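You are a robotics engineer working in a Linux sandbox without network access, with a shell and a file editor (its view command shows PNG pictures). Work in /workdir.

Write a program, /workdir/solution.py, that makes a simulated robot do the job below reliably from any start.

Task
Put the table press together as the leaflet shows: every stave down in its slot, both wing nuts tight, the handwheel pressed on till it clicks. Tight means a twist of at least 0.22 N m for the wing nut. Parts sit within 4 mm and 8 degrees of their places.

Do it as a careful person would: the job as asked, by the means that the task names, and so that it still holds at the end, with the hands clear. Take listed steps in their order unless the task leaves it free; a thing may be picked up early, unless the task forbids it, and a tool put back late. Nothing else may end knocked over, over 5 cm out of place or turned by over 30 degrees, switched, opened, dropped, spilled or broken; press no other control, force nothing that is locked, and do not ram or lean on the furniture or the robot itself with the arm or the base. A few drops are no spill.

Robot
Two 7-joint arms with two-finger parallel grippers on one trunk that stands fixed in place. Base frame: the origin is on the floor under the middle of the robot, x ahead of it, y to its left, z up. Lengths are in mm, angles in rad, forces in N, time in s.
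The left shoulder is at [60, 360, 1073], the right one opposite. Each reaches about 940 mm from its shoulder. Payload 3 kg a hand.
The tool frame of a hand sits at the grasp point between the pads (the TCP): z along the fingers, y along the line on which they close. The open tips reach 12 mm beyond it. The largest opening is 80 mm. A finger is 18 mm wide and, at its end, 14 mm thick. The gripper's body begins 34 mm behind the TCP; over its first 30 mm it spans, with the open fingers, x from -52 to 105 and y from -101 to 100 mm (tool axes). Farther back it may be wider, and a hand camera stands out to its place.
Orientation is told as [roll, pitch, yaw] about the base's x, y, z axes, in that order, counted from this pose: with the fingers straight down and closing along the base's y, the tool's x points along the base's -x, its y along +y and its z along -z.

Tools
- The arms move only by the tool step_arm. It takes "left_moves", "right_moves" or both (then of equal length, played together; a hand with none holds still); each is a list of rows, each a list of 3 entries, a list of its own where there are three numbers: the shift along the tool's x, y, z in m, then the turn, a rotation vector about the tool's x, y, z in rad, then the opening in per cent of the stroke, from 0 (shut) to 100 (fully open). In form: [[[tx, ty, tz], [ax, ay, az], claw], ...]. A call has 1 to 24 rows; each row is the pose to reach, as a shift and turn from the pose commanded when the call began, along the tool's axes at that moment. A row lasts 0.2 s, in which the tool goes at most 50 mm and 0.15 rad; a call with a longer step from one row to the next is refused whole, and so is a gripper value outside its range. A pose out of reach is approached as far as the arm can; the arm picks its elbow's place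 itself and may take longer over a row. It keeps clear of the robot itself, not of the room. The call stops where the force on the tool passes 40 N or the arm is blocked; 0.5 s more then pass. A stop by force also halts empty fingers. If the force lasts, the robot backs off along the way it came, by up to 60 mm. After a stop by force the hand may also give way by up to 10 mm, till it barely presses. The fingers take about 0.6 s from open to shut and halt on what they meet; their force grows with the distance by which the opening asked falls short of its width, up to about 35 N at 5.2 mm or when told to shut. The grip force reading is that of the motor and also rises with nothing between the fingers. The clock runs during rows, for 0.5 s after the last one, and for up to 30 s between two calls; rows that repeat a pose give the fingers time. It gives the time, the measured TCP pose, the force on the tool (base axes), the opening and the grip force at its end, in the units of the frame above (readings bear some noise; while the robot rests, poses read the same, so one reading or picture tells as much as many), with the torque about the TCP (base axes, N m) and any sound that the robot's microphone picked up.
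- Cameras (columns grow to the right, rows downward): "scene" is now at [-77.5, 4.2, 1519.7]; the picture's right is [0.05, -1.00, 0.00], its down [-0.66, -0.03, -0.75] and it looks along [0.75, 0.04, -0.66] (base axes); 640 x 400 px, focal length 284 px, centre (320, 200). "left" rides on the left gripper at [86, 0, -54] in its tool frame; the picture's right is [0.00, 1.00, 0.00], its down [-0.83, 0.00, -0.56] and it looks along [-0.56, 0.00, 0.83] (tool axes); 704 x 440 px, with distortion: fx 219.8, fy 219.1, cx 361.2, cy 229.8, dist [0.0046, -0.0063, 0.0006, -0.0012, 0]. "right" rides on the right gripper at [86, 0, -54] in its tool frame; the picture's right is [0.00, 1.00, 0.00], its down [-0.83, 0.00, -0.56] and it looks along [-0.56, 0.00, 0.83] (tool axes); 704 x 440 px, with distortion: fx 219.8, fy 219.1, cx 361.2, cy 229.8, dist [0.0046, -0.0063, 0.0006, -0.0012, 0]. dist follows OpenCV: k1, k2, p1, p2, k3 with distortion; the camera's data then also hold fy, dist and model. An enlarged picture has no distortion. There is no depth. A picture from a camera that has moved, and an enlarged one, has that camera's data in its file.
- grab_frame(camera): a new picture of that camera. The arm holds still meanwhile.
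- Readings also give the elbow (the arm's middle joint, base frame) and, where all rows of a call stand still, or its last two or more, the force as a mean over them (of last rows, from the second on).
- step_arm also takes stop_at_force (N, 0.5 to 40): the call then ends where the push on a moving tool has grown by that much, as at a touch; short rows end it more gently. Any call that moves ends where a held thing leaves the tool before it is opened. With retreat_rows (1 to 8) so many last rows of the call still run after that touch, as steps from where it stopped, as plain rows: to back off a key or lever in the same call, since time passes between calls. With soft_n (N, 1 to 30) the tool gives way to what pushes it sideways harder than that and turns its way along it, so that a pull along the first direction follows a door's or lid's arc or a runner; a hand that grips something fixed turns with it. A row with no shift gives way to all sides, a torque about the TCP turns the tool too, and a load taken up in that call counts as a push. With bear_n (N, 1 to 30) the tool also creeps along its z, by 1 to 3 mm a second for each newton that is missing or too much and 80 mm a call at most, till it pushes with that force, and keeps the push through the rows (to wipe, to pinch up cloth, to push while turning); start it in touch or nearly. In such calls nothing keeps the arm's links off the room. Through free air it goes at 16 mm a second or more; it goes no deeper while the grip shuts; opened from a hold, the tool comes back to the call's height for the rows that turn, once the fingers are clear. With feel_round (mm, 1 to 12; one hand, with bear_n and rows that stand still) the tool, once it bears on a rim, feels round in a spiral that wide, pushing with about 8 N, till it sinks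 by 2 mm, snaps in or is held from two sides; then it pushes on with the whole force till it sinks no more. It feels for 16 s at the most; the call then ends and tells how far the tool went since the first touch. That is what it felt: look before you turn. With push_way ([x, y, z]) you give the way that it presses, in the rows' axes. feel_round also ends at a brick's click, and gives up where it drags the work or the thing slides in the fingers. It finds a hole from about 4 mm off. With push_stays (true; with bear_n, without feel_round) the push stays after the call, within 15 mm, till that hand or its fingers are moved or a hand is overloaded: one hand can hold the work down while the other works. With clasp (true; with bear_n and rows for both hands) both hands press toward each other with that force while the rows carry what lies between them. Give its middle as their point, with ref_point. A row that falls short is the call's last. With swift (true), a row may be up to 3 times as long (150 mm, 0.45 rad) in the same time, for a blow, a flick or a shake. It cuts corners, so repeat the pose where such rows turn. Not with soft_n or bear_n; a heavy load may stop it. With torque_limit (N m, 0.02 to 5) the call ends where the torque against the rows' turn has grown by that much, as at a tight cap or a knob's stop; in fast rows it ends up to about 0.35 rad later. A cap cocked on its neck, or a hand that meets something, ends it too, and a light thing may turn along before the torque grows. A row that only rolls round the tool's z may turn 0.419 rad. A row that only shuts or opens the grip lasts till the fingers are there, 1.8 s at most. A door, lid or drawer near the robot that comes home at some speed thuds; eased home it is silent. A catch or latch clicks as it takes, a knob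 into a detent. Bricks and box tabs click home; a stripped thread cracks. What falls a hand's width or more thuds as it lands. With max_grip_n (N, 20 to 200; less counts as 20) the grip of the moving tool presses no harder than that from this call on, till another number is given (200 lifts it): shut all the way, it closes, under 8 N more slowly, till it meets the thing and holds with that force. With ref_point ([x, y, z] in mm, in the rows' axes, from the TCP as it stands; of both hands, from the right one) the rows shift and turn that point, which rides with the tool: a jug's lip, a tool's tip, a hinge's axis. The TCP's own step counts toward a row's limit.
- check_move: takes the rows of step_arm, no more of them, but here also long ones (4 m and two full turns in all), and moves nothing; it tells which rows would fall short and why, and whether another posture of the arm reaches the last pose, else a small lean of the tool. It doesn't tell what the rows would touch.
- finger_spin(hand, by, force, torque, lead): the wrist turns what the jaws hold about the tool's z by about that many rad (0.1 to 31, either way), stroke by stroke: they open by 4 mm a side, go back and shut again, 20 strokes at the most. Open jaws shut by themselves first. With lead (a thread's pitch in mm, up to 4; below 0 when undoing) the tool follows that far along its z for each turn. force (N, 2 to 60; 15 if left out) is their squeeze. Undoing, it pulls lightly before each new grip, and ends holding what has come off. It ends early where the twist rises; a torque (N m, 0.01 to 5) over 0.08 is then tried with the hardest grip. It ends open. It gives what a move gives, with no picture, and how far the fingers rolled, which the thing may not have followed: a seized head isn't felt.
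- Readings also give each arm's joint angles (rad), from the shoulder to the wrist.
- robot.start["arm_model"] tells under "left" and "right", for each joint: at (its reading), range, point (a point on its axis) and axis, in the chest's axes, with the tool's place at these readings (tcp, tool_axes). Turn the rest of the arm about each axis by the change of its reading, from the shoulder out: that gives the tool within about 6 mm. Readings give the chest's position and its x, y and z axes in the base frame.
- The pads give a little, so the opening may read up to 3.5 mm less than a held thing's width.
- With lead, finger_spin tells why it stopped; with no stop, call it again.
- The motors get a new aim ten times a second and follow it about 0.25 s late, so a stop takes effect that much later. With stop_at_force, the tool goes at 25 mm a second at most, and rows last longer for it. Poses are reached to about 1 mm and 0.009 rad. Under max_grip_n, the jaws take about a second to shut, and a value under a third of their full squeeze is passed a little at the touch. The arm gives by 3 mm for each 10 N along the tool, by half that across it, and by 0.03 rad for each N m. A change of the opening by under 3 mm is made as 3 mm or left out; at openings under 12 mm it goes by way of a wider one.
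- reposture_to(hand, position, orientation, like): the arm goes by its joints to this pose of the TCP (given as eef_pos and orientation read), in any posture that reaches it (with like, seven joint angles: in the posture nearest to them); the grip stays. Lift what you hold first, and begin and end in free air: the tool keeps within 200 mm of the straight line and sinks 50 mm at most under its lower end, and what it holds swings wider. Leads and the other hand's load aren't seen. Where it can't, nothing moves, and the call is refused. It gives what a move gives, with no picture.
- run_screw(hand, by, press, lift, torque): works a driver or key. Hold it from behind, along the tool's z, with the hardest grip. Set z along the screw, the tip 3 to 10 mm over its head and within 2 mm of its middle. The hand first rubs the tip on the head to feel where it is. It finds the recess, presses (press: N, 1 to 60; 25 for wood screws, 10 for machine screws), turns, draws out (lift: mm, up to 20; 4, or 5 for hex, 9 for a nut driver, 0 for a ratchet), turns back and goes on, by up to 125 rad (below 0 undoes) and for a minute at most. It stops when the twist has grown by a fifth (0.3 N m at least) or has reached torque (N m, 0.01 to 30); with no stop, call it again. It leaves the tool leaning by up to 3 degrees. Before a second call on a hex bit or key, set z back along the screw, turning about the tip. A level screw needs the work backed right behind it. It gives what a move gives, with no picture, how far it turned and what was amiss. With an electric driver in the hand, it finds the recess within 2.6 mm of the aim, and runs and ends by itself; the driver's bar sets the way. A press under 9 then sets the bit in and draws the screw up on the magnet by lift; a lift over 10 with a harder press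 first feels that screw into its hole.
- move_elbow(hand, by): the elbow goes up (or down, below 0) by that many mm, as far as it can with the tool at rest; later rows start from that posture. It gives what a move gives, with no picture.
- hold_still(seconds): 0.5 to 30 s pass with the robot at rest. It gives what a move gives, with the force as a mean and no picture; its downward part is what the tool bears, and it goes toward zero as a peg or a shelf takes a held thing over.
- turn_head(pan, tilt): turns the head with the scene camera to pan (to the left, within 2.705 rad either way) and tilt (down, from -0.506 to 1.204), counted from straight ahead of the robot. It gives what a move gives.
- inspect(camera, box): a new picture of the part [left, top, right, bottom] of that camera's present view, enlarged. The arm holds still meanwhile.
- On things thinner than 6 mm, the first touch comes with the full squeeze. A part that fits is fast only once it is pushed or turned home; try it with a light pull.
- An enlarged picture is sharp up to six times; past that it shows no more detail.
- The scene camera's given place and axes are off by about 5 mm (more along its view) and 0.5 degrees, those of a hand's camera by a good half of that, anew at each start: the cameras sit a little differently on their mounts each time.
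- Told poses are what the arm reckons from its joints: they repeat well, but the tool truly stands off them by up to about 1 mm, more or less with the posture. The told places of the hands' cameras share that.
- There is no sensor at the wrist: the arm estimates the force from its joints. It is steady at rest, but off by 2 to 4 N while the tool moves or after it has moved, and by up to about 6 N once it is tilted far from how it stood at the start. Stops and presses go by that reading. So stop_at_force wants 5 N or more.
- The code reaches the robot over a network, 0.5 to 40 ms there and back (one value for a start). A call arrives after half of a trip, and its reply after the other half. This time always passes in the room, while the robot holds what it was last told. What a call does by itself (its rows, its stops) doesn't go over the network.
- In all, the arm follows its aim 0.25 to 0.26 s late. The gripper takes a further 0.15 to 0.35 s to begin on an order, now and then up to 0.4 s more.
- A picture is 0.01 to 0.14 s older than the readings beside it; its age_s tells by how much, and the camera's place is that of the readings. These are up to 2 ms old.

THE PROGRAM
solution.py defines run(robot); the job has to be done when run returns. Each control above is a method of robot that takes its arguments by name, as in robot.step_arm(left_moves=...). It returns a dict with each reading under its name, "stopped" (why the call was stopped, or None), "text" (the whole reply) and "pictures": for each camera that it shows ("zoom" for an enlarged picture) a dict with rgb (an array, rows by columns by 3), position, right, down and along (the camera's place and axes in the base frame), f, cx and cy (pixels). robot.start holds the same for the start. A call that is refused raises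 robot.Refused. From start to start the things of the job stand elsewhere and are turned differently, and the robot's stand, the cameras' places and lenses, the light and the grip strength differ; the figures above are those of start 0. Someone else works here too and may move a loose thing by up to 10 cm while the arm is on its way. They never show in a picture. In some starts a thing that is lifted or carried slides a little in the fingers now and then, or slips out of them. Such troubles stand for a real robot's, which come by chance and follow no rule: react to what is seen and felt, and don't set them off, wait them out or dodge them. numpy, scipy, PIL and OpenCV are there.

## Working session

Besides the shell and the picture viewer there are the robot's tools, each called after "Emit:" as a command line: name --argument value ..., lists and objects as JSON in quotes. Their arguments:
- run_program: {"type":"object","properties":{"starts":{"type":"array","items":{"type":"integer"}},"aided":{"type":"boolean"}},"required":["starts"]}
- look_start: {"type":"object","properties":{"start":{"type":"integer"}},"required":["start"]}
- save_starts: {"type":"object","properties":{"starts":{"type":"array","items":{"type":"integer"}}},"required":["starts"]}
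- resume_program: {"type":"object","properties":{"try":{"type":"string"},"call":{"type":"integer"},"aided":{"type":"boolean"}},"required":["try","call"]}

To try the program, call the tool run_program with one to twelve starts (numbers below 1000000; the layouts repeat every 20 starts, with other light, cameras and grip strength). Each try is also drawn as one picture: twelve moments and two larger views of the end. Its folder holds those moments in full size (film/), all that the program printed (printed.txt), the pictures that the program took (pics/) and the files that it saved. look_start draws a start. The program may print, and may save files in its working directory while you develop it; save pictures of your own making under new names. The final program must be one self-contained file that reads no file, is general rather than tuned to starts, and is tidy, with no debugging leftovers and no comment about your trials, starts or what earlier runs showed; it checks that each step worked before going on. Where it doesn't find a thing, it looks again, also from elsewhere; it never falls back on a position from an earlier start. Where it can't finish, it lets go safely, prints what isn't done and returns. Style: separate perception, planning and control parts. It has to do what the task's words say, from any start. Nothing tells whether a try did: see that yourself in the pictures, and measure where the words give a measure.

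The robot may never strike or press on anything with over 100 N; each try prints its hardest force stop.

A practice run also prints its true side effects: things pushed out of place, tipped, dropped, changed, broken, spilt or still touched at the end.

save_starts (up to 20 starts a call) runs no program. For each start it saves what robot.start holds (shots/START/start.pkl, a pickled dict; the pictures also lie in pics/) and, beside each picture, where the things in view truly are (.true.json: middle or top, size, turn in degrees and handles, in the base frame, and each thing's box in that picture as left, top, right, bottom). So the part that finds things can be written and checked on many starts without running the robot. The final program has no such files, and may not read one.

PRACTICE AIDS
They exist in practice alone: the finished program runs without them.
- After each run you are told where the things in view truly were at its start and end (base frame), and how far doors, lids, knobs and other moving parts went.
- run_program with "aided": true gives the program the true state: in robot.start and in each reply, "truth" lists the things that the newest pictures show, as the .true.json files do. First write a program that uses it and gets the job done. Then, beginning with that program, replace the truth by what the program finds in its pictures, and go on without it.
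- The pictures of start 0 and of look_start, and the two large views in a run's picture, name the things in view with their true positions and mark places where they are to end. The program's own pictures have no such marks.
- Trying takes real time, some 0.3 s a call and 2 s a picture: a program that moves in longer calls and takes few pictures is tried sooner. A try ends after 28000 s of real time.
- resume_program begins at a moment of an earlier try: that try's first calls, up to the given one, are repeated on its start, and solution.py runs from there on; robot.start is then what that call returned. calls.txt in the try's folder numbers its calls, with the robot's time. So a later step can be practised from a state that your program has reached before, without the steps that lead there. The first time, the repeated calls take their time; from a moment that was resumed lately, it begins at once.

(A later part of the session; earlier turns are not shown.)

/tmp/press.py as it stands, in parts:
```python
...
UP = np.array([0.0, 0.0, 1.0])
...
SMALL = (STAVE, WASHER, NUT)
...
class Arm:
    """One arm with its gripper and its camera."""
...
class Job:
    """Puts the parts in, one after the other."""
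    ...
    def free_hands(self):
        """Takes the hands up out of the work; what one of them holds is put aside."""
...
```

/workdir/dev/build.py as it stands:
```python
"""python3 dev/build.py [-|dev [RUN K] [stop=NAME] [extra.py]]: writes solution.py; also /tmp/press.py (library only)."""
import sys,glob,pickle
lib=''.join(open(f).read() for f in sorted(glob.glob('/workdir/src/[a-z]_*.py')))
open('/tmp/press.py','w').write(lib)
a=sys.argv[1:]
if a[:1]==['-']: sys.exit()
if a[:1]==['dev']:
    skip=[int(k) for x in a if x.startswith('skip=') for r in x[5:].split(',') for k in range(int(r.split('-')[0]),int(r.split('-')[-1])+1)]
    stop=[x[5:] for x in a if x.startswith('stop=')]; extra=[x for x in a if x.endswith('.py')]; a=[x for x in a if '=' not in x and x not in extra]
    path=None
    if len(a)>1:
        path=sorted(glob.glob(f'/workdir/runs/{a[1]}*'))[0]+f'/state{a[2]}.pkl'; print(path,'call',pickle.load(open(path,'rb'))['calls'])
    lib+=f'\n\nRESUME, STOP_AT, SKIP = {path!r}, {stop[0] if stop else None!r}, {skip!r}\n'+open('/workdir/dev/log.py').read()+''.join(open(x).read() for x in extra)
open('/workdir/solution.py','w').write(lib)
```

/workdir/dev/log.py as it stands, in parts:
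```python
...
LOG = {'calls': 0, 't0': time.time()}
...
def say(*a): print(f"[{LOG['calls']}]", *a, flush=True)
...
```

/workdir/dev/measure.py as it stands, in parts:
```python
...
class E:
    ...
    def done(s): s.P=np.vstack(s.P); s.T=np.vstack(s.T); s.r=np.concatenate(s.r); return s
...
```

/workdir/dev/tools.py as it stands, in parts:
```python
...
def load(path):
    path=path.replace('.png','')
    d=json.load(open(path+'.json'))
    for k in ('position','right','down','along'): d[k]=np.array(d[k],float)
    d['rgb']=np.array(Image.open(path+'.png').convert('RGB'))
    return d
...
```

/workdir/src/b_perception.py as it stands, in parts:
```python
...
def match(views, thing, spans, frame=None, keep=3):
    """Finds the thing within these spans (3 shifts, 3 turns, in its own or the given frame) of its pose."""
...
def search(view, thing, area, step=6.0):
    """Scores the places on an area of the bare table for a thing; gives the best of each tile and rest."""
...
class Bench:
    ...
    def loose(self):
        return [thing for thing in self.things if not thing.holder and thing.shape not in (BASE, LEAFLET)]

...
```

```bash
cd /workdir; for d in runs/02[6-9]*; do grep -B1 "SETBACK.*slipped" $d/printed.txt | grep -v '^--' | cut -c1-170 | sed "s|^|${d:5} |" ; done | sed 's/stopped in row//; s/the held thing left the tool.*F/LEFT F/'
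```

```text
027_start12 [627] STOP  1 (right hand): LEFT F [ 1.  -0.6 -0.1] p [788.1 102.6 995.2] w 0.0
027_start12 [627] SETBACK the wing nut slipped out of the fingers
027_start7 [293] STOP  15 (left hand): LEFT F [-1.   1.6  0.3] p [739.9 148.9 971.8] w 0.0
027_start7 [293] SETBACK the stave slipped out of the fingers
028_start1 [76] STOP  14 (left hand): LEFT F [-0.2 -0.5 -0.5] p [ 742.3   49.1 1078.9] w 0.0
028_start1 [76] SETBACK the washer slipped out of the fingers
028_start12 [155] STOP  5 (right hand): LEFT F [ 1.5 -0.7  0. ] p [ 658.6 -436.6  995.7] w 0.0
028_start12 [155] SETBACK the wing nut slipped out of the fingers
029_start13 [636] STOP  3 (right hand): LEFT F [-1.9  1.4 -0.9] p [ 652.4 -205.3  786.3] w 0.0
029_start13 [636] SETBACK the handwheel slipped out of the fingers
029_start15 [599] STOP  5 (right hand): LEFT F [-1.3 -1.  -1.1] p [ 729.5 -167.6  995.4] w 0.0
029_start15 [599] SETBACK the wing nut slipped out of the fingers
029_start16 [195] STOP  4 (right hand): LEFT F [-0.9 -0.3 -0.7] p [ 816.6 -141.6  912. ] w 0.0
029_start16 [195] SETBACK the stave slipped out of the fingers
029_start18 [405] STOP  1 (left hand): LEFT F [-2.6 -0.9  2. ] p [835.8 170.4 817.2] w 0.0
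029_start18 [405] SETBACK the hoop slipped out of the fingers
029_start19 [139] STOP  10 (right hand): LEFT F [ 0.   0.8 -0.8] p [730.1 -28.9 964.9] w 0.0
029_start19 [139] SETBACK the stave slipped out of the fingers
```

```bash
cd /workdir; cat > dev/drop.py <<'EOF'
# development only: lets parts fall on purpose, to try the recovery
import random
RNG = random.Random()
DROPS = {k: RNG.randint(4, 26) for k in RNG.sample(range(1, 13), 3) + [RNG.choice((15, 16)), RNG.choice((17, 18)), RNG.choice((0, 13, 14, 19, 15, 17))]}
MAX_SETBACKS = 40
_play = Arm.play
def play(self, poses, **options):
    k = LOG.get('k')
    if self.load and k in DROPS and not options and len(poses) > 2:
        DROPS[k] -= len(poses)
        if DROPS[k] <= 0:
            cut = max(len(poses) + DROPS.pop(k), 1)
            if cut > 2: _play(self, poses[:cut - 2])
            self.opening = self.load.opening
            say('DROP', self.load.thing.shape.name, (poses[cut - 1] @ self.load.grip)[:3, 3])
            return _play(self, poses[max(cut - 2, 0):cut + 1] + [poses[min(cut, len(poses) - 1)]] * 2)
    return _play(self, poses, **options)
Arm.play = play
_persist = Job.persist
def persist(self, action, regroup):
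    for attempt in range(5):
        try:
            if attempt: self.free_hands(); regroup()
            return action()
        except Setback as setback: trouble = setback
    name, shape = action.args[:2]
    say('GAVE UP', name, trouble); self.done[name] = None
    if shape not in SMALL: raise SystemExit
    for t in self.bench.loose():
        if t.shape is shape: t.holder, t.astray = self.bench.base, False; self.done[name] = t
    self.free_hands()
Job.persist = persist
EOF
cat dev/pecks.py; python3 dev/build.py dev dev/drop.py
```

```text
import sys,glob,re
for d in sorted(glob.glob(f'/workdir/runs/{sys.argv[1]}_start*'),key=lambda s:int(s.split('start')[1])):
    out=[]
    for l in open(d+'/printed.txt'):
        m=re.search(r'=== (\d+)',l)
        if m: out.append(f' |{m[1]}')
        m=re.search(r'plan (\w).* tilt (\d+) lean (-?\d+)',l)
        if m and out: out.append(f" {m[1]}{m[2]}"+(f'/{m[3]}' if m[3]!='0' else '')+('R' if 'RELAY' in l else 'D' if 'DRAG' in l else ''))
        m=re.search(r'sink (\w+) \[(.*)\]',l)
        if m: out.append(f":{float(m[2].split()[2]):.0f}")
        m=re.search(r'held stave d\[(.*?)\]',l)
        if m and abs(float(m[1].split()[2]))>2.4: out.append(f"(s{float(m[1].split()[2]):.0f})")
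        if 'wiggle' in l: out.append('w')
        if 'SETBACK' in l: out.append(' !'+l.split('SETBACK ')[1].strip()[:40])
    print(d.split('start')[1],''.join(out)[:int(sys.argv[2]) if len(sys.argv)>2 else 900])
```

Emit:
run_program --starts '[16,17,2,3,6,8]' --aided true

```text
start 16: the program ran to its end; ended at 3915 s after 2406 calls; force stops 0; side effects: none; picture: runs/030_start16/film.png
truly, at the start (base frame, mm): strainer plate middle [869.0, 309.0, 754.0], turned -79.0 degrees; hoop middle [866.0, 71.0, 755.0], turned -65.0 degrees; press head middle [970.0, -444.0, 797.0], turned -137.0 degrees; stave middle [596.0, 184.0, 798.0], turned -88.0 degrees; stave middle [598.0, 138.0, 798.0], turned -88.0 degrees; stave middle [599.0, 92.0, 798.0], turned -88.0 degrees; stave middle [601.0, 46.0, 798.0], turned -88.0 degrees; stave middle [642.0, 186.0, 798.0], turned -88.0 degrees; stave middle [644.0, 140.0, 798.0], turned -88.0 degrees; stave middle [645.0, 94.0, 798.0], turned -88.0 degrees; stave middle [647.0, 48.0, 798.0], turned -88.0 degrees; stave middle [688.0, 187.0, 798.0], turned -88.0 degrees; stave middle [690.0, 141.0, 798.0], turned -88.0 degrees; stave middle [691.0, 95.0, 798.0], turned -88.0 degrees; stave middle [693.0, 49.0, 798.0], turned -88.0 degrees; washer middle [692.0, -439.0, 762.0], turned -63.0 degrees
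truly, at the end (base frame, mm): strainer plate middle [791.0, -99.0, 797.0], turned -78.0 degrees; hoop middle [791.0, -100.0, 876.0], turned -80.0 degrees; press head middle [790.0, -99.0, 955.0], turned -90.0 degrees; stave middle [736.0, -131.0, 825.0], turned -151.0 degrees; stave middle [790.0, -38.0, 825.0], turned -90.0 degrees; stave middle [599.0, 50.0, 798.0], turned -88.0 degrees; stave middle [822.0, -46.0, 825.0], turned -121.0 degrees; stave middle [689.0, 65.0, 816.0], turned -60.0 degrees; stave middle [759.0, -154.0, 825.0], turned -121.0 degrees; stave middle [811.0, -147.0, 797.0], turned 102.0 degrees; stave middle [844.0, -69.0, 825.0], turned -150.0 degrees; stave middle [728.0, -100.0, 825.0], turned 180.0 degrees; stave middle [759.0, -46.0, 825.0], turned -60.0 degrees; stave middle [844.0, -131.0, 825.0], turned 150.0 degrees; stave middle [853.0, -100.0, 825.0], turned 0.0 degrees; washer middle [791.0, 2.0, 942.0], turned -15.0 degrees
0.   1.2 -0.1] 
[2365]   fallen handwheel [ 737. -275.  740.]r[ 0.   0.  14.4] s=0.28 n=539 views=4 15s 
[2365]   reposture right [-0.4 -0.6  0.1  2.5  0.   1.2 -0.3] -> [-0.2  0.   0.   2.  -0.   1.2 -0.1] 
[2374]   reposture left [-0.2 -0.6 -0.1  2.5 -0.1  1.2 -0.2] -> [-0.1  0.  -0.   2.   0.   1.2 -0.1] 
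[2378]   find handwheel [ 746.7 -268.3  740. ]r[-0.   0.  45.1] s=0.28 n=141
[2380]   reposture right [-0.1 -0.6 -0.2  2.5 -0.1  1.2 -0.2] -> [-0.1  0.  -0.1  2.   0.   1.2 -0.1] 
[2393]   fallen handwheel [ 742.5 -272.4  740. ]r[ 0.   0.  14.9] s=0.27 n=539 views=4 12s 
[2393]   reposture right [-0.4 -0.6  0.1  2.5  0.1  1.2 -0.3] -> [-0.2  0.   0.1  2.  -0.   1.2 -0.1] 
[2406]   fallen handwheel [ 736.7 -275.   740. ]r[ 0.   0.  14.4] s=0.29 n=540 views=4 10s 
[2406] SETBACK the handwheel is lost
[2406] GAVE UP the handwheel the handwheel is lost
[2406] end clock=3915.0 real=5919
................................................................................................................................................................................................................................................................................................................................................................................................................................................................................................................................................................................................................................................................................................................................................................................................................................................................................................................................................................................................................................................................................................................................................................................................................................................................................................................................................................................................................................................................................................................................................................................................................................................................

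start 17: the program ran to its end; ended at 8031 s after 3535 calls; force stops 24, the hardest at 40 N; side effects: none; picture: runs/030_start17/film.png
truly, at the start (base frame, mm): strainer plate middle [829.0, 489.0, 754.0], turned -111.0 degrees; hoop middle [915.0, 284.0, 755.0], turned -94.0 degrees; press head middle [899.0, -8.0, 797.0], turned 93.0 degrees; stave middle [596.0, 404.0, 798.0], turned -77.0 degrees; stave middle [607.0, 359.0, 798.0], turned -77.0 degrees; stave middle [618.0, 314.0, 798.0], turned -77.0 degrees; stave middle [628.0, 269.0, 798.0], turned -77.0 degrees; stave middle [641.0, 414.0, 798.0], turned -77.0 degrees; stave middle [652.0, 370.0, 798.0], turned -77.0 degrees; stave middle [663.0, 325.0, 798.0], turned -77.0 degrees; stave middle [673.0, 280.0, 798.0], turned -77.0 degrees; stave middle [686.0, 425.0, 798.0], turned -77.0 degrees; stave middle [697.0, 380.0, 798.0], turned -77.0 degrees; stave middle [707.0, 335.0, 798.0], turned -77.0 degrees; stave middle [718.0, 291.0, 798.0], turned -77.0 degrees; washer middle [629.0, -313.0, 762.0], turned -91.0 degrees
truly, at the end (base frame, mm): strainer plate middle [789.0, 50.0, 797.0], turned -141.0 degrees; hoop middle [793.0, 53.0, 877.0], turned -64.0 degrees; press head middle [790.0, 50.0, 955.0], turned 90.0 degrees; stave middle [729.0, 50.0, 825.0], turned -180.0 degrees; stave middle [790.0, 112.0, 825.0], turned -90.0 degrees; stave middle [790.0, -11.0, 825.0], turned -90.0 degrees; stave middle [845.0, 19.0, 825.0], turned -30.0 degrees; stave middle [737.0, 20.0, 825.0], turned -150.0 degrees; stave middle [760.0, -3.0, 825.0], turned -120.0 degrees; stave middle [821.0, -4.0, 825.0], turned -60.0 degrees; stave middle [636.0, 144.0, 744.0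], turned -101.0 degrees; stave middle [736.0, 81.0, 825.0], turned -30.0 degrees; stave middle [759.0, 104.0, 825.0], turned -60.0 degrees; stave middle [821.0, 104.0, 825.0], turned -120.0 degrees; stave middle [661.0, 315.0, 778.0], turned -76.0 degrees; washer middle [791.0, 152.0, 942.0], turned 159.0 degrees
ews=4 12s 
[3491]   reposture right [-0.3 -0.6  0.   2.5  0.   1.2 -0.3] -> [-0.2  0.   0.   2.  -0.   1.2 -0.1] 
[3500]   reposture left [-0.2 -0.6 -0.1  2.5 -0.   1.2 -0.3] -> [-0.2  0.   0.   2.   0.   1.2 -0.1] 
[3504]   find handwheel [619.9  -9.7 740.2]r[-0.   0.  29.8] s=0.38 n=144
[3509]   reposture right [-0.1 -0.6 -0.2  2.5 -0.1  1.2 -0.2] -> [-0.1  0.  -0.1  2.  -0.   1.2 -0.1] 
[3519]   fallen handwheel [619.8  -9.5 740. ]r[ 0.   0.  29.3] s=0.33 n=557 views=4 14s 
[3519]   reposture left [-0.3 -0.6 -0.   2.5 -0.   1.2 -0.3] -> [-0.1  0.   0.   2.   0.   1.2 -0.1] 
[3525]   reposture right [-0.3 -0.6  0.   2.5  0.   1.2 -0.3] -> [-0.2  0.   0.   2.   0.   1.2 -0.1] 
[3535]   fallen handwheel [620.2  -9.7 740. ]r[ 0.   0.  29.6] s=0.33 n=557 views=4 14s 
[3535] SETBACK the handwheel is lost
[3535] GAVE UP the handwheel the handwheel is lost
[3535] end clock=8031.2 real=13336
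................................................................................................................................................................................................................................................................................................................................................................................................................................................................................................................................................................................................................................................................................................................................................................................................................................................................................................................................................................................................................................................................................................................................................................................................................................................................................................................................................................................................................................................................................................................................................................................................................................................................

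start 2: the program ran to its end; ended at 8328 s after 3835 calls; force stops 8, the hardest at 48 N; side effects: none; picture: runs/030_start2/film.png
truly, at the start (base frame, mm): strainer plate middle [768.0, 515.0, 754.0], turned 134.0 degrees; hoop middle [893.0, 301.0, 755.0], turned -143.0 degrees; press head middle [846.0, -248.0, 797.0], turned -93.0 degrees; stave middle [602.0, 388.0, 798.0], turned -92.0 degrees; stave middle [601.0, 342.0, 798.0], turned -92.0 degrees; stave middle [600.0, 296.0, 798.0], turned -92.0 degrees; stave middle [599.0, 250.0, 798.0], turned -92.0 degrees; stave middle [648.0, 387.0, 798.0], turned -92.0 degrees; stave middle [647.0, 341.0, 798.0], turned -92.0 degrees; stave middle [646.0, 295.0, 798.0], turned -92.0 degrees; stave middle [645.0, 249.0, 798.0], turned -92.0 degrees; stave middle [694.0, 385.0, 798.0], turned -92.0 degrees; stave middle [693.0, 339.0, 798.0], turned -92.0 degrees; stave middle [692.0, 293.0, 798.0], turned -92.0 degrees; stave middle [691.0, 247.0, 798.0], turned -92.0 degrees; washer middle [621.0, -192.0, 762.0], turned -86.0 degrees
truly, at the end (base frame, mm): strainer plate middle [790.0, 49.0, 797.0], turned 104.0 degrees; hoop middle [790.0, 51.0, 877.0], turned -157.0 degrees; press head middle [790.0, 50.0, 955.0], turned -90.0 degrees; stave middle [602.0, 388.0, 798.0], turned -92.0 degrees; stave middle [715.0, 33.0, 799.0], turned 180.0 degrees; stave middle [641.0, 307.0, 770.0], turned 88.0 degrees; stave middle [822.0, 104.0, 825.0], turned -120.0 degrees; stave middle [735.0, 19.0, 825.0], turned -150.0 degrees; stave middle [759.0, -4.0, 825.0], turned -120.0 degrees; stave middle [817.0, 52.0, 797.0], turned -77.0 degrees; stave middle [844.0, 82.0, 825.0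], turned -150.0 degrees; stave middle [741.0, 110.0, 833.0], turned -29.0 degrees; stave middle [762.0, 103.0, 826.0], turned 120.0 degrees; stave middle [751.0, 221.0, 744.0], turned 27.0 degrees; stave middle [852.0, 50.0, 825.0], turned 180.0 degrees; washer middle [790.0, 152.0, 942.0], turned -90.0 degrees
eft handwheel at [608.6  80.7] h26 tilt 10 lean 0 cost 9 1s
[3804]   reposture left [-0.4 -0.6  0.1  2.5  0.1  1.2 -0.3] -> [-0.2  0.   0.1  2.  -0.   1.2 -0.1] 
[3808]   see handwheel d[ 0.6 -0.4  0. ]r[-0.1 -0.  -0.1] s=0.91 n=139
[3810]   see handwheel d[-0.2 -0.5  0.4]r[-0.1  0.  -0.1] s=0.94 n=130
[3812]   shut w= 25.5 F [-1.8 -0.2 -0.6]
[3817]   held handwheel d[0.9 0.5 0.3]r[ 0.2  0.3 14.9] s=0.89 n=87 
[3820]   held handwheel d[-0.  -0.2 -0.2]r[-0.   0.3  0.2] s=0.91 n=87 
[3823]   held handwheel d[-0.1  0.1 -0. ]r[ 0.  0. -0.] s=0.91 n=87 
[3823]   see base d[-0.1 -0.  -0. ]r[ 0. -0. -0.] s=0.65 n=13
[3826]   sink True [ 0.3 -0.2  0.9]
[3827]   sink True [ 0.5 -0.4  0.8]
[3828] STOP stopped in row 16 (left hand): the force on the tool changed by as muc snap F [ 0.  -1.  -1.3] p [ 790.1   49.9 1021.6] w 25.5
[3828]   sink True [ 1.  -0.7 -1.8]
[3835] end clock=8327.6 real=13485
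................................................................................................................................................................................................................................................................................................................................................................................................................................................................................................................................................................................................................................................................................................................................................................................................................................................................................................................................................................................................................................................................................................................................................................................................................................................................................................................................................................................................................................................................................................................................................................................................................................................................

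start 3: the program ran to its end; ended at 3168 s after 1680 calls; force stops 2, the hardest at 40 N; side effects: torchietto wheel on the floor; picture: runs/030_start3/film.png
truly, at the start (base frame, mm): strainer plate middle [715.0, 432.0, 754.0], turned 108.0 degrees; hoop middle [889.0, 295.0, 755.0], turned 176.0 degrees; press head middle [865.0, -224.0, 797.0], turned 106.0 degrees; stave middle [618.0, 287.0, 798.0], turned -79.0 degrees; stave middle [627.0, 242.0, 798.0], turned -79.0 degrees; stave middle [636.0, 196.0, 798.0], turned -79.0 degrees; stave middle [645.0, 151.0, 798.0], turned -79.0 degrees; stave middle [663.0, 296.0, 798.0], turned -79.0 degrees; stave middle [672.0, 250.0, 798.0], turned -79.0 degrees; stave middle [681.0, 205.0, 798.0], turned -79.0 degrees; stave middle [690.0, 160.0, 798.0], turned -79.0 degrees; stave middle [709.0, 305.0, 798.0], turned -79.0 degrees; stave middle [718.0, 259.0, 798.0], turned -79.0 degrees; stave middle [726.0, 214.0, 798.0], turned -79.0 degrees; stave middle [735.0, 169.0, 798.0], turned -79.0 degrees; washer middle [601.0, -359.0, 762.0], turned -83.0 degrees
truly, at the end (base frame, mm): strainer plate middle [791.0, 0.0, 797.0], turned 78.0 degrees; hoop middle [790.0, 0.0, 877.0], turned 129.0 degrees; press head middle [790.0, 0.0, 955.0], turned 90.0 degrees; stave middle [727.0, 0.0, 825.0], turned -180.0 degrees; stave middle [790.0, 62.0, 825.0], turned -90.0 degrees; stave middle [790.0, -63.0, 825.0], turned -90.0 degrees; stave middle [844.0, 31.0, 825.0], turned -150.0 degrees; stave middle [737.0, -31.0, 825.0], turned -150.0 degrees; stave middle [760.0, -53.0, 825.0], turned -120.0 degrees; stave middle [821.0, -54.0, 825.0], turned -59.0 degrees; stave middle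 [844.0, -31.0, 825.0], turned -30.0 degrees; stave middle [736.0, 31.0, 825.0], turned -30.0 degrees; stave middle [758.0, 54.0, 825.0], turned -60.0 degrees; stave middle [821.0, 54.0, 825.0], turned -120.0 degrees; stave middle [852.0, 0.0, 825.0], turned 179.0 degrees; washer middle [790.0, 101.0, 942.0], turned -45.0 degrees
iews=2 10s 
[1636]   reposture right [-0.4 -0.6  0.1  2.5  0.1  1.2 -0.3] -> [-0.2  0.   0.1  2.   0.   1.2 -0.1] 
[1645]   reposture left [-0.2 -0.6 -0.   2.5 -0.   1.2 -0.3] -> [-0.2  0.   0.   2.   0.   1.2 -0.1] 
[1649]   find handwheel [675.9  60.7 740. ]r[-0.   0.  30.2] s=0.15 n=142
[1657]   reposture right [-0.1 -0.6 -0.2  2.5 -0.1  1.2 -0.2] -> [-0.1  0.  -0.1  2.   0.   1.2 -0.1] 
[1664]   fallen handwheel [712.7  68.8 829.6]r[56.3 41.6 28. ] s=0.36 n=338 views=4 11s 
[1664]   reposture left [-0.  -0.6 -0.2  2.5 -0.1  1.2 -0.2] -> [-0.1  0.  -0.1  2.  -0.   1.2 -0.1] 
[1673]   reposture right [-0.1 -0.6 -0.1  2.5 -0.1  1.2 -0.2] -> [-0.1  0.  -0.1  2.  -0.   1.2 -0.1] 
[1680]   fallen handwheel [676.1  54.9 774.3]r[46.6 35.7 45.4] s=0.19 n=423 views=4 22s 
[1680] SETBACK the handwheel is lost
[1680] GAVE UP the handwheel the handwheel is lost
[1680] end clock=3167.5 real=5093
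................................................................................................................................................................................................................................................................................................................................................................................................................................................................................................................................................................................................................................................................................................................................................................................................................................................................................................................................................................................................................................................................................................................................................................................................................................................................................................................................................................................................................................................................................................................................................................................................................................................................

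start 6: the program ran to its end; ended at 1706 s after 948 calls; force stops 1, the hardest at 40 N; side effects: none; picture: runs/030_start6/film.png
truly, at the start (base frame, mm): strainer plate middle [919.0, 292.0, 754.0], turned -11.0 degrees; hoop middle [874.0, 55.0, 755.0], turned 180.0 degrees; press head middle [883.0, -358.0, 797.0], turned 94.0 degrees; stave middle [604.0, 111.0, 798.0], turned -71.0 degrees; stave middle [619.0, 68.0, 798.0], turned -71.0 degrees; stave middle [634.0, 24.0, 798.0], turned -71.0 degrees; stave middle [648.0, -20.0, 798.0], turned -71.0 degrees; stave middle [648.0, 126.0, 798.0], turned -71.0 degrees; stave middle [663.0, 82.0, 798.0], turned -71.0 degrees; stave middle [677.0, 39.0, 798.0], turned -71.0 degrees; stave middle [692.0, -5.0, 798.0], turned -71.0 degrees; stave middle [692.0, 141.0, 798.0], turned -71.0 degrees; stave middle [706.0, 97.0, 798.0], turned -71.0 degrees; stave middle [721.0, 53.0, 798.0], turned -71.0 degrees; stave middle [736.0, 10.0, 798.0], turned -71.0 degrees; washer middle [677.0, -417.0, 762.0], turned -103.0 degrees
truly, at the end (base frame, mm): strainer plate middle [791.0, -101.0, 797.0], turned -41.0 degrees; hoop middle [790.0, -100.0, 876.0], turned 167.0 degrees; press head middle [790.0, -101.0, 955.0], turned 90.0 degrees; stave middle [728.0, -100.0, 825.0], turned 0.0 degrees; stave middle [790.0, -38.0, 825.0], turned -90.0 degrees; stave middle [790.0, -163.0, 825.0], turned -90.0 degrees; stave middle [844.0, -132.0, 825.0], turned -31.0 degrees; stave middle [735.0, -131.0, 825.0], turned -150.0 degrees; stave middle [758.0, -154.0, 825.0], turned -120.0 degrees; stave middle [822.0, -154.0, 825.0], turned -60.0 degrees; stave middle [853.0, -100.0, 825.0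], turned 0.0 degrees; stave middle [736.0, -68.0, 825.0], turned -30.0 degrees; stave middle [704.0, -50.0, 763.0], turned 109.0 degrees; stave middle [821.0, -46.0, 825.0], turned -120.0 degrees; stave middle [844.0, -69.0, 825.0], turned -151.0 degrees; washer middle [790.0, 1.0, 942.0], turned -15.0 degrees
free way
[919] SETBACK the right hand finds no free way
[919] GAVE UP the right wing nut the right hand finds no free way
[921] === 19 the handwheel clock=1668.9 real=3071
[921] plan right handwheel at [ 633.7 -284. ] h26 tilt 5 lean 0 cost 8 1s
[924]   see handwheel d[ 1.1 -0.7  0. ]r[-0.  -0.  -0.3] s=0.93 n=139
[926]   see handwheel d[0.4 0.2 0.2]r[-0.  -0.  -0.3] s=0.94 n=132
[928]   shut w= 25.6 F [-1.9 -1.  -0.8]
[933]   held handwheel d[ 1.1 -0.5  1.1]r[-0.2 -0.2 -0.2] s=0.83 n=84 
[936]   held handwheel d[-0.3 -0.1 -0. ]r[0.1 0.2 0.4] s=0.84 n=84 
[936]   see base d[ 0.3 -0.2  0.1]r[ 0.  0. -0.] s=0.75 n=59
[939]   sink True [ 0.4 -0.2  1.8]
[940]   sink True [ 0.9 -0.2  1.3]
[941] STOP stopped in row 16 (right hand): the force on the tool changed by as mu snap F [-0.5 -1.4 -0.5] p [ 791.  -100.5 1021. ] w 25.6
[941]   sink True [ 1.9 -0.3 -1.2]
[948] end clock=1705.9 real=3107
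................................................................................................................................................................................................................................................................................................................................................................................................................................................................................................................................................................................................................................................................................................................................................................................................................................................................................................................................................................................................................................................................................................................................................................................................................................................................................................................................................................................................................................................................................................................................................................................................................................................................

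start 8: the program crashed; ended at 2067 s after 1204 calls; force stops 0; side effects: none; picture: runs/030_start8/film.png
truly, at the start (base frame, mm): strainer plate middle [792.0, 395.0, 754.0], turned 151.0 degrees; hoop middle [884.0, 194.0, 755.0], turned 82.0 degrees; press head middle [955.0, -411.0, 797.0], turned 123.0 degrees; stave middle [613.0, 274.0, 798.0], turned -95.0 degrees; stave middle [609.0, 228.0, 798.0], turned -95.0 degrees; stave middle [605.0, 182.0, 798.0], turned -95.0 degrees; stave middle [601.0, 136.0, 798.0], turned -95.0 degrees; stave middle [659.0, 270.0, 798.0], turned -95.0 degrees; stave middle [655.0, 224.0, 798.0], turned -95.0 degrees; stave middle [651.0, 178.0, 798.0], turned -95.0 degrees; stave middle [647.0, 132.0, 798.0], turned -95.0 degrees; stave middle [704.0, 266.0, 798.0], turned -95.0 degrees; stave middle [701.0, 220.0, 798.0], turned -95.0 degrees; stave middle [697.0, 175.0, 798.0], turned -95.0 degrees; stave middle [693.0, 129.0, 798.0], turned -95.0 degrees; washer middle [694.0, -382.0, 762.0], turned -106.0 degrees
truly, at the end (base frame, mm): strainer plate middle [791.0, -50.0, 797.0], turned -119.0 degrees; hoop middle [790.0, -50.0, 876.0], turned 67.0 degrees; press head middle [955.0, -411.0, 797.0], turned 123.0 degrees; stave middle [727.0, -50.0, 825.0], turned 180.0 degrees; stave middle [790.0, 13.0, 825.0], turned -90.0 degrees; stave middle [790.0, -113.0, 825.0], turned -90.0 degrees; stave middle [822.0, 4.0, 825.0], turned 60.0 degrees; stave middle [736.0, -81.0, 825.0], turned 30.0 degrees; stave middle [759.0, -104.0, 825.0], turned -120.0 degrees; stave middle [821.0, -104.0, 825.0], turned -60.0 degrees; stave middle [844.0, -19.0, 825.0], turned -150.0 degrees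; stave middle [735.0, -19.0, 825.0], turned 150.0 degrees; stave middle [759.0, 4.0, 825.0], turned 120.0 degrees; stave middle [844.0, -81.0, 825.0], turned 150.0 degrees; stave middle [853.0, -50.0, 825.0], turned 0.0 degrees; washer middle [694.0, -382.0, 762.0], turned -106.0 degrees
-5.1 -4.  -0.6]r[ 0.  -0.1 -0.4] s=0.74 n=135
[1188]   find press head [ 952.4 -427.3  740.1]r[-0.1 -0.  30.6] s=0.51 n=170
[1188] plan None 2s
[1188] SETBACK no arm can bring the press head to its place
[1191]   see rack d[1.  4.2 0.6]r[ 0.  -0.1 -0.7] s=0.44 n=189
[1191]   see board d[0.6 0.9 0.4]r[-0.1 -0.2  0.2] s=0.53 n=442
[1191]   see handwheel d[-5.1 -3.8 -0.6]r[ 0.  -0.1 -0.4] s=0.73 n=135
[1191]   reposture right [-0.6 -0.6  0.2  2.5  0.1  1.2 -0.4] -> [-0.2  0.   0.1  2.  -0.   1.2 -0.1] 
Traceback (most recent call last):
  File "solution.py", line 2342, in run
    try: job.run()
         ~~~~~~~^^
  File "solution.py", line 2223, in run
    self.persist(partial(self.install, *step), self.scout.take_stock)
    ~~~~~~~~~~~~^^^^^^^^^^^^^^^^^^^^^^^^^^^^^^^^^^^^^^^^^^^^^^^^^^^^^
  File "solution.py", line 2368, in persist
    if attempt: self.free_hands(); regroup()
                                   ~~~~~~~^^
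  File "solution.py", line 1955, in take_stock
    if not any(self.recover(thing, *clue) for clue in self.clues(thing, looks)):
           ~~~^^^^^^^^^^^^^^^^^^^^^^^^^^^^^^^^^^^^^^^^^^^^^^^^^^^^^^^^^^^^^^^^^
  File "solution.py", line 1955, in <genexpr>
    if not any(self.recover(thing, *clue) for clue in self.clues(thing, looks)):
               ~~~~~~~~~~~~^^^^^^^^^^^^^^
  File "solution.py", line 1934, in recover
    found = find_fallen(thing, self.look_around(middle, span + thing.shape.radius + 10, distance),
  File "solution.py", line 2288, in find_fallen
    t0 = time.time(); LOG['quiet'] = 1; m = _fallen(thing, views, area, likely); LOG['quiet'] = 0
                                            ~~~~~~~^^^^^^^^^^^^^^^^^^^^^^^^^^^^
  File "solution.py", line 812, in find_fallen
    scores = sum(view.scores(thing, shifted(at, usual), places - usual, step) for view in views)
  File "solution.py", line 812, in <genexpr>
    scores = sum(view.scores(thing, shifted(at, usual), places - usual, step) for view in views)
                 ~~~~~~~~~~~^^^^^^^^^^^^^^^^^^^^^^^^^^^^^^^^^^^^^^^^^^^^^^^^^
  File "solution.py", line 568, in scores
    points, ways = points[::every], ways[::every]
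                   ~~~~~~^^^^^^^^^
ValueError: slice step cannot be zero
```

```bash
cd /workdir; cat > dev/ev.py <<'EOF'
import sys,glob,re
for d in sorted(glob.glob(f'/workdir/runs/{sys.argv[1]}'),key=lambda s:int(s.split('start')[1])):
    print('#',d.split('/')[-1]); k=None; out=[]; last=None
    for l in open(d+'/printed.txt'):
        m=re.match(r'\[(\d+)\] *(.*)',l)
        if not m: continue
        c,t=m.groups()
        if t.startswith('==='): k=t.split()[1]
        if t.startswith('DROP'): out.append(f"\n  k{k} [{c}] {t}")
        elif t.startswith('SETBACK') and 'slipped' not in t:
            t=t[8:].replace('the ','')[:34]
            out.append('!' if t==last else f" ![{c}]{t}"); last=t
        elif 'held thing left' in t: out.append(f"\n  k{k} [{c}] REAL SLIP")
        elif t.startswith('GAVE'): out.append(f' GAVEUP{k}'); last=None
        elif t.startswith('plan') and ('DRAG' in t or 'RELAY' in t): out.append(' D' if 'DRAG' in t else ' R')
        elif t.startswith('fallen'):
            m=re.search(r's=([\d.]+)',t); out.append(f' f{m[1][1:]}')
    print(''.join(o[:140] for o in out)[:int(sys.argv[2]) if len(sys.argv)>2 else 1500])
EOF
python3 dev/ev.py '030*' 1700
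```

```text
# 030_start2

  k3 [125] DROP stave [702.2 244.3 883.8] f.61 ![147]left hand can't get a view! f.75 D f.61 f.71 D f.64 f.73 D f.63 f.67 D f.61 f.66 D f.57 f.68 D f.61 f.71 D f.63 f.70 D f.63 f.70 D f.58 f.68 D f.60 f.66 D f.64 f.71 D f.60 f.70 ![658]stave keeps getting away f.61 f.71 D f.58 f.68 D f.59 f.70 D f.55 f.72 D f.62 f.66 D f.62 f.70 D f.65 f.69 D f.67 f.68 D f.66 f.67 D f.62 f.72 D f.65 f.68 D f.63 f.66 D f.63 f.70! f.63 f.71 D f.63 f.70 D f.67 f.70 D f.61 f.69 D f.61 f.68 D f.58 f.72 D f.62 f.68 D f.63 f.68 D f.60 f.71 D f.64 f.69 D f.61 f.72 D f.63 f.67 D f.65 f.72! f.62 f.66 D f.65 f.70 D f.66 f.68 D f.60 f.67 D f.60 f.69 D f.58 f.71 D f.61 f.68 D f.64 f.73 D f.62 f.67 D f.66 f.71 D f.57 f.67 D f.63 f.70 D f.65 f.69! GAVEUP3
  k5 [2305] DROP stave [796.6  38.9 884. ] f.69 f.59 ![2346]no arm can bring stave to its plac f.55 f.64! f.61 f.66! f.57 f.71! GAVEUP5 ![2544]stave doesn't go in! ![2697]stave isn't seen in its place f.46 f.47 f.59 f.71 R ![2766]fingers missed stave f.44 f.71 R! GAVEUP6 ![2821]fingers missed stave!!!! GAVEUP7
  k10 [3009] DROP stave [736.2  81.6 819.3] f.44 f.62 R ![3059]fingers missed stave f.40 f.59 f.64 R! f.38 f.58 f.63 R! f.38 ![3196]left hand can't get a view f.32 f.53 f.54 f.56 f.65 R ![3284]fingers missed stave GAVEUP10 ![3379]stave at 180 degrees isn't down f.52 f.78 ![3418]no arm can bring stave to its plac f.78 f.72! f.67 f.76! f.71 f.73! GAVEUP12
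  k13 [3535] DROP hoop [894.  301.6 916. ] f.63 ![3564]left hand can't get a view f.67
  k18 [3798] REAL SLIP
# 030_start3

  k2 [102] DROP stave [693.5 148.4 880.7] f.70 ![127]left hand can't get a view f.74 D f.69 f.78 D f.76 f.76 D f.80 f.77 D f.66 f.79 D f.75 f.77 D f.75 f.78 D f.76 f.77 D f.71 f.77 D f.71 f.77 D f.69 f.76 D R ![664]stave keeps getting away
  k12 [955] DROP stave [728.   -0.7 838.4] f.73 f.73 R
  k19 [1348] DROP handwheel [ 736.3  -71.  1042.6] f.23 f.24 ![1390]left hand can't get a view! f.24 f.21 f.22 ![1437]handwheel is lost f.26 ![1460]left hand can't get a view! f.26! f.23 f.24 f.20 ![1517]handwheel is lost f.26 ![1540]left hand can't get a view! f.26! f.21 f.24 f.22 ![1597]handwheel is lost f.23 f.27 ![1633]left hand can't get a view! f.29 f.36 f.19 ![1680]handwheel is lost GAVEUP19
# 030_start6
 R
  k8 [280] DROP stave [746.3 -10.5 886.3] f.50 f.49 f.36 ![339]left hand can't get a view ![339]right hand can't get a view f.52 ![342]left hand can't get a view! ![342]right hand can't get a view f.64 ![343]no arm can bring stave to its plac ![353]right hand can't get a view f.58 ![356]left hand can't get a view ![356]right hand can't get a view! f.75 ![357]no arm can bring stave to its plac ![360]left hand can't get a view ![360]right hand can't get a view f.65!!! f.84 ![368]no arm can bring stave to its plac ![371]left hand can't get a view f.65 ![381]right hand can't get a view!! f.65 ![382]no arm can bring stave to its plac GAVEUP8 ![500]left hand finds no free way
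  k16 [604] DROP washer [ 790.2 -202.3  984.7] f.57 f.75 f.58 f.74
  k17 [718] DROP wing nut [ 719.1 -207.3 1020.6] f.55 f.70 ![754]no arm can bring wing nut to its p f.63 f.72! f.63 f.73! f.59 f.72! GAVEUP17
  k18 [853] DROP wing nut [ 737.2 -466.5  980.7] f.61 ![879]right hand finds no free way!!! f.62!! GAVEUP18
# 030_start8

  k4 [170] DROP stave [643.   80.9 885. ] f.51 f.65 R
  k10 [424] DROP stave [718.8 121.7 893.4] f.58 ![456]left hand can't get a view f.64 R ![528]fingers met something beside stave
  k11 [571] DROP stave [724.5 -38.4 933.5] f.66 f.57 R ![858]press head keeps getting away!! ![1188]no arm can bring press head to its
# 030_start16

  k5 [260] DROP stave [ 822.8 -154.   893.8] f.65 f.59 ![298]no arm can bring stave to its plac f.69 f.62! f.61 f.67! f.62 f.70! GAVEUP5 ![490]stave doesn't go in!!!! GAVEUP6
  k9 [1106] DROP stave [658.  105.7 893.8] f.48 f.60 R R R
  k10 [1231] DROP stave [701.2  27.8 893.8] f.40 f.52 f.48 f.83 f.61 ![1314]no arm can bring stave to its plac f.44 f.60! f.41 f.33 f.75 f.64! f.38 f.37 f.70 f.75! GAVEUP10 ![1535]left hand finds no free way D D ![1693]press head doesn't go in
  k16 [1831] DROP washer [ 764.5 -311.8  984.3] f.52 f.54 f.60 f.71
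  k19 [2068] DROP handwheel [ 706.1 -275.2 1042.3] f.28 f.27 f.29 f.30 f.28 ![2157]handwheel is lost f.29 f.30 f.30 f.27 f.30! f.26 f.27 f.28 f.29 f.28! f.28 f.29 f.28 f.27 f.29! GAVEUP19
# 030_start17

  k1 [75] DROP stave [627.5 254.3 887.6] f.40 ![101]left hand can't get a view f.35 f.43 f.42 f.54 f.62 ![174]no arm can bring stave to its plac f.58 ![190]right hand can't get a view!! f.74 ![191]no arm can bring stave to its plac ![194]left hand can't get a view f.56 ![204]right hand can't get a view!! f.73 ![205]no arm can bring stave to its plac ![208]left hand can't get a view f.56 ![218]right hand can't get a view!! f.70 ![219]no arm can bring stave to its plac GAVEUP1
  k2 [231] DROP stave [693.7 206.6 882.2] f.81 ![257]left hand can't get a view! f.74 D f.81 f.80 D f.83 f.81 D f.84 f.79 D f.82 f.85 D f.82 f.82 D D f.83 f.83 D f.78 f.77 D f.80 f.83 D f.75 f.83 D f.79 f.81 D f.78 f.81 ![742]stave keeps getting away f.81 f.82 D f.82 f.81 D f.78 f.80 D f.81 f.83 D f.79 f.79 D f.80 f.79 D f.82 f.81 D f.78 f.80 D f.81 f.81 D f.79 f.79 D f.81 f.78 D f.79 f.76 D f.78 f.81! f.79 f.83 D f.79 f.80 D f.81 f.81 D f.77 f.84 D f.77 f.81 D f.80 f.82 D f.79 f.84 D f.78 f.78 D f.79 f.83 D f.83 f.83 D f.82 f.79 D f.81 f.83 D f.81 f.82! f.82 f.83 D f.83 f.82 D f.77 f.83 D f.82 f.83 D f.83 f.82 D f.80 f.81 D f.81 f.81 D f.79 f.81 D f.80 f.84 D f.81 f.79 D f.83 f.81 D f.81 f.83 D f.82 f.81! GAVEUP2 ![2482]fingers met something beside stave ![2576]fingers missed stave ![2606]fingers met something beside stave! ![2640]fingers missed stave R D
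  k15 [2916] DROP washer [ 674.2 -187.2 1073.7] f.73 ![2942]right hand finds no free way f.85
  k17 [3065] REAL SLIP
  k18 [3131] REAL SLIP
  k19 [3149] DROP handwheel [ 732.2   20.3 1042.6] f.31 f.35 f.33 f.32 f.36 ![3250]handwheel is lost f.30 f.35 f.34 f.33 f.31! f.31 f.34 f.35 f.33 f.35! f.31 f.35 f.36 f.33 f.33! GAVEUP19
```

```bash
cd /workdir; cat dev/pics.py; for r in 027_start7 029_start19; do grep -B8 -m1 "SETBACK.*slipped" runs/$r/printed.txt | grep -E "plan|held|STOP" | cut -c1-150; done; python3 dev/pics.py 3 0.6 030_start16:2090,2094 030_start17:3172,3176 030_start6:748,876
```

```text
"""python3 dev/pics.py COLS SCALE RUN:CALL ... -> /tmp/a.png (hand pictures turned upright)"""
import sys; sys.path.insert(0,'/workdir/dev')
from viz import *
ims=[]
for a in sys.argv[3:]:
    run,cs=a.split(':')
    for c in cs.split(','):
        p=picat(run,int(c)); im=p['rgb'] if p['position'][0]<0 else p['rgb'][::-1,::-1]
        im=im.copy(); cv2.putText(im,f'{run}:{c}',(4,20),0,0.6,(255,255,0),2); ims.append(im)
sheet(ims,cols=int(sys.argv[1]),s=float(sys.argv[2]))
[276] plan left stave at [685.1 293.9] h85 tilt 5 lean 0 cost 12 2s
[282] plan left stave at [681.9 295.4] h85 tilt 5 lean 0 cost 12 2s
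[293] {'stopped': 'stopped in row 15 (left hand): the held thing left the tool; the commanded pose is now the measured one', 'clock': 429.1, 'chest po
[293] STOP stopped in row 15 (left hand): the held thing left the tool; the comma ['heard: thud'] F [-1.   1.6  0.3] p [739.9 148.9 971.8] w 0.0
[128] plan right stave at [696.9 124.7] h85 tilt 10 lean 27 cost 32 2s
[139] STOP stopped in row 10 (right hand): the held thing left the tool; the comm thud F [ 0.   0.8 -0.8] p [730.1 -28.9 964.9] w 0.0
```

View /tmp/a.png

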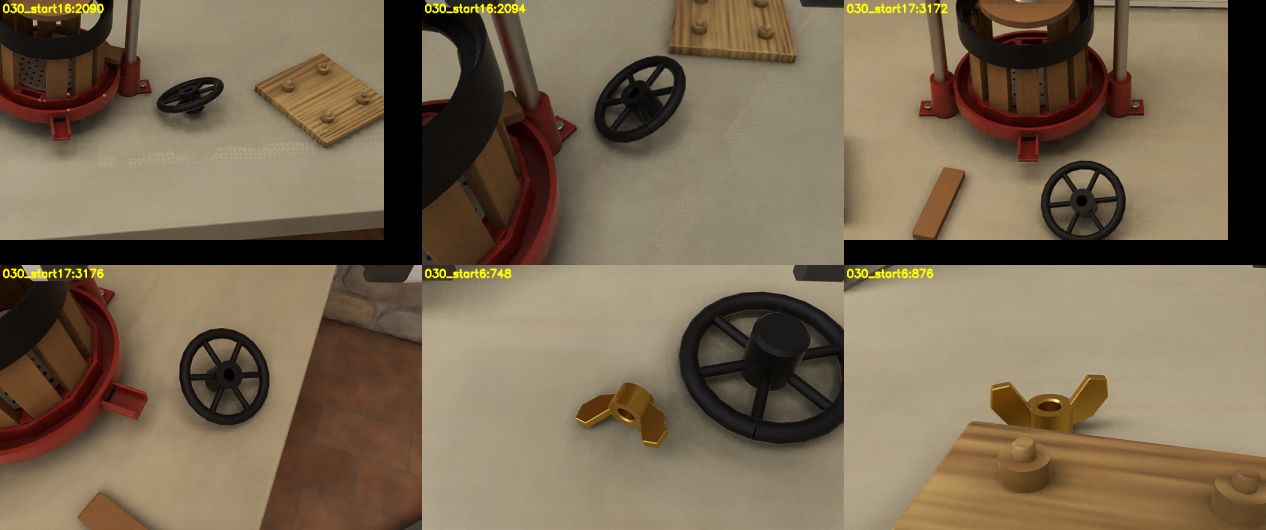

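```bash
cd /workdir; grep -h -A2 "held thing left" runs/030*/printed.txt | cut -c1-170; python3 dev/pics.py 3 0.6 030_start2:160,2340,3040 030_start3:135 030_start17:170,262 030_start6:330 030_start16:294,1310
```

```text
[3065] STOP stopped in row 3 (left hand): the held thing left the tool; the comman  F [ 0.6 -0.3 -0.7] p [791.2 154.1 962.1] w 23.1
[3069]   see wing nut d[-0.3  0.  -3.1]r[ -0.   -0.1 -31.9] s=0.90 n=96
[3069] === 18 the right wing nut clock=7205.4 real=12563
--
[3131] STOP stopped in row 3 (right hand): the held thing left the tool; the comma  F [-0.1  1.9  1.6] p [790.2 -53.2 961.9] w 19.4
[3135]   see wing nut d[-0.8 -0.6 -3.4]r[  0.1  -0.1 -29.6] s=0.87 n=96
[3135] === 19 the handwheel clock=7321.8 real=12654
--
[3798] STOP stopped in row 3 (right hand): the held thing left the tool; the comma  F [-2.1  2.8  2.9] p [790.2 -53.  961.1] w 21.1
[3802]   see wing nut d[-0.2  0.2 -1.9]r[  0.1  -0.2 -32.6] s=0.86 n=96
[3802] === 19 the handwheel clock=8281.8 real=13440
```

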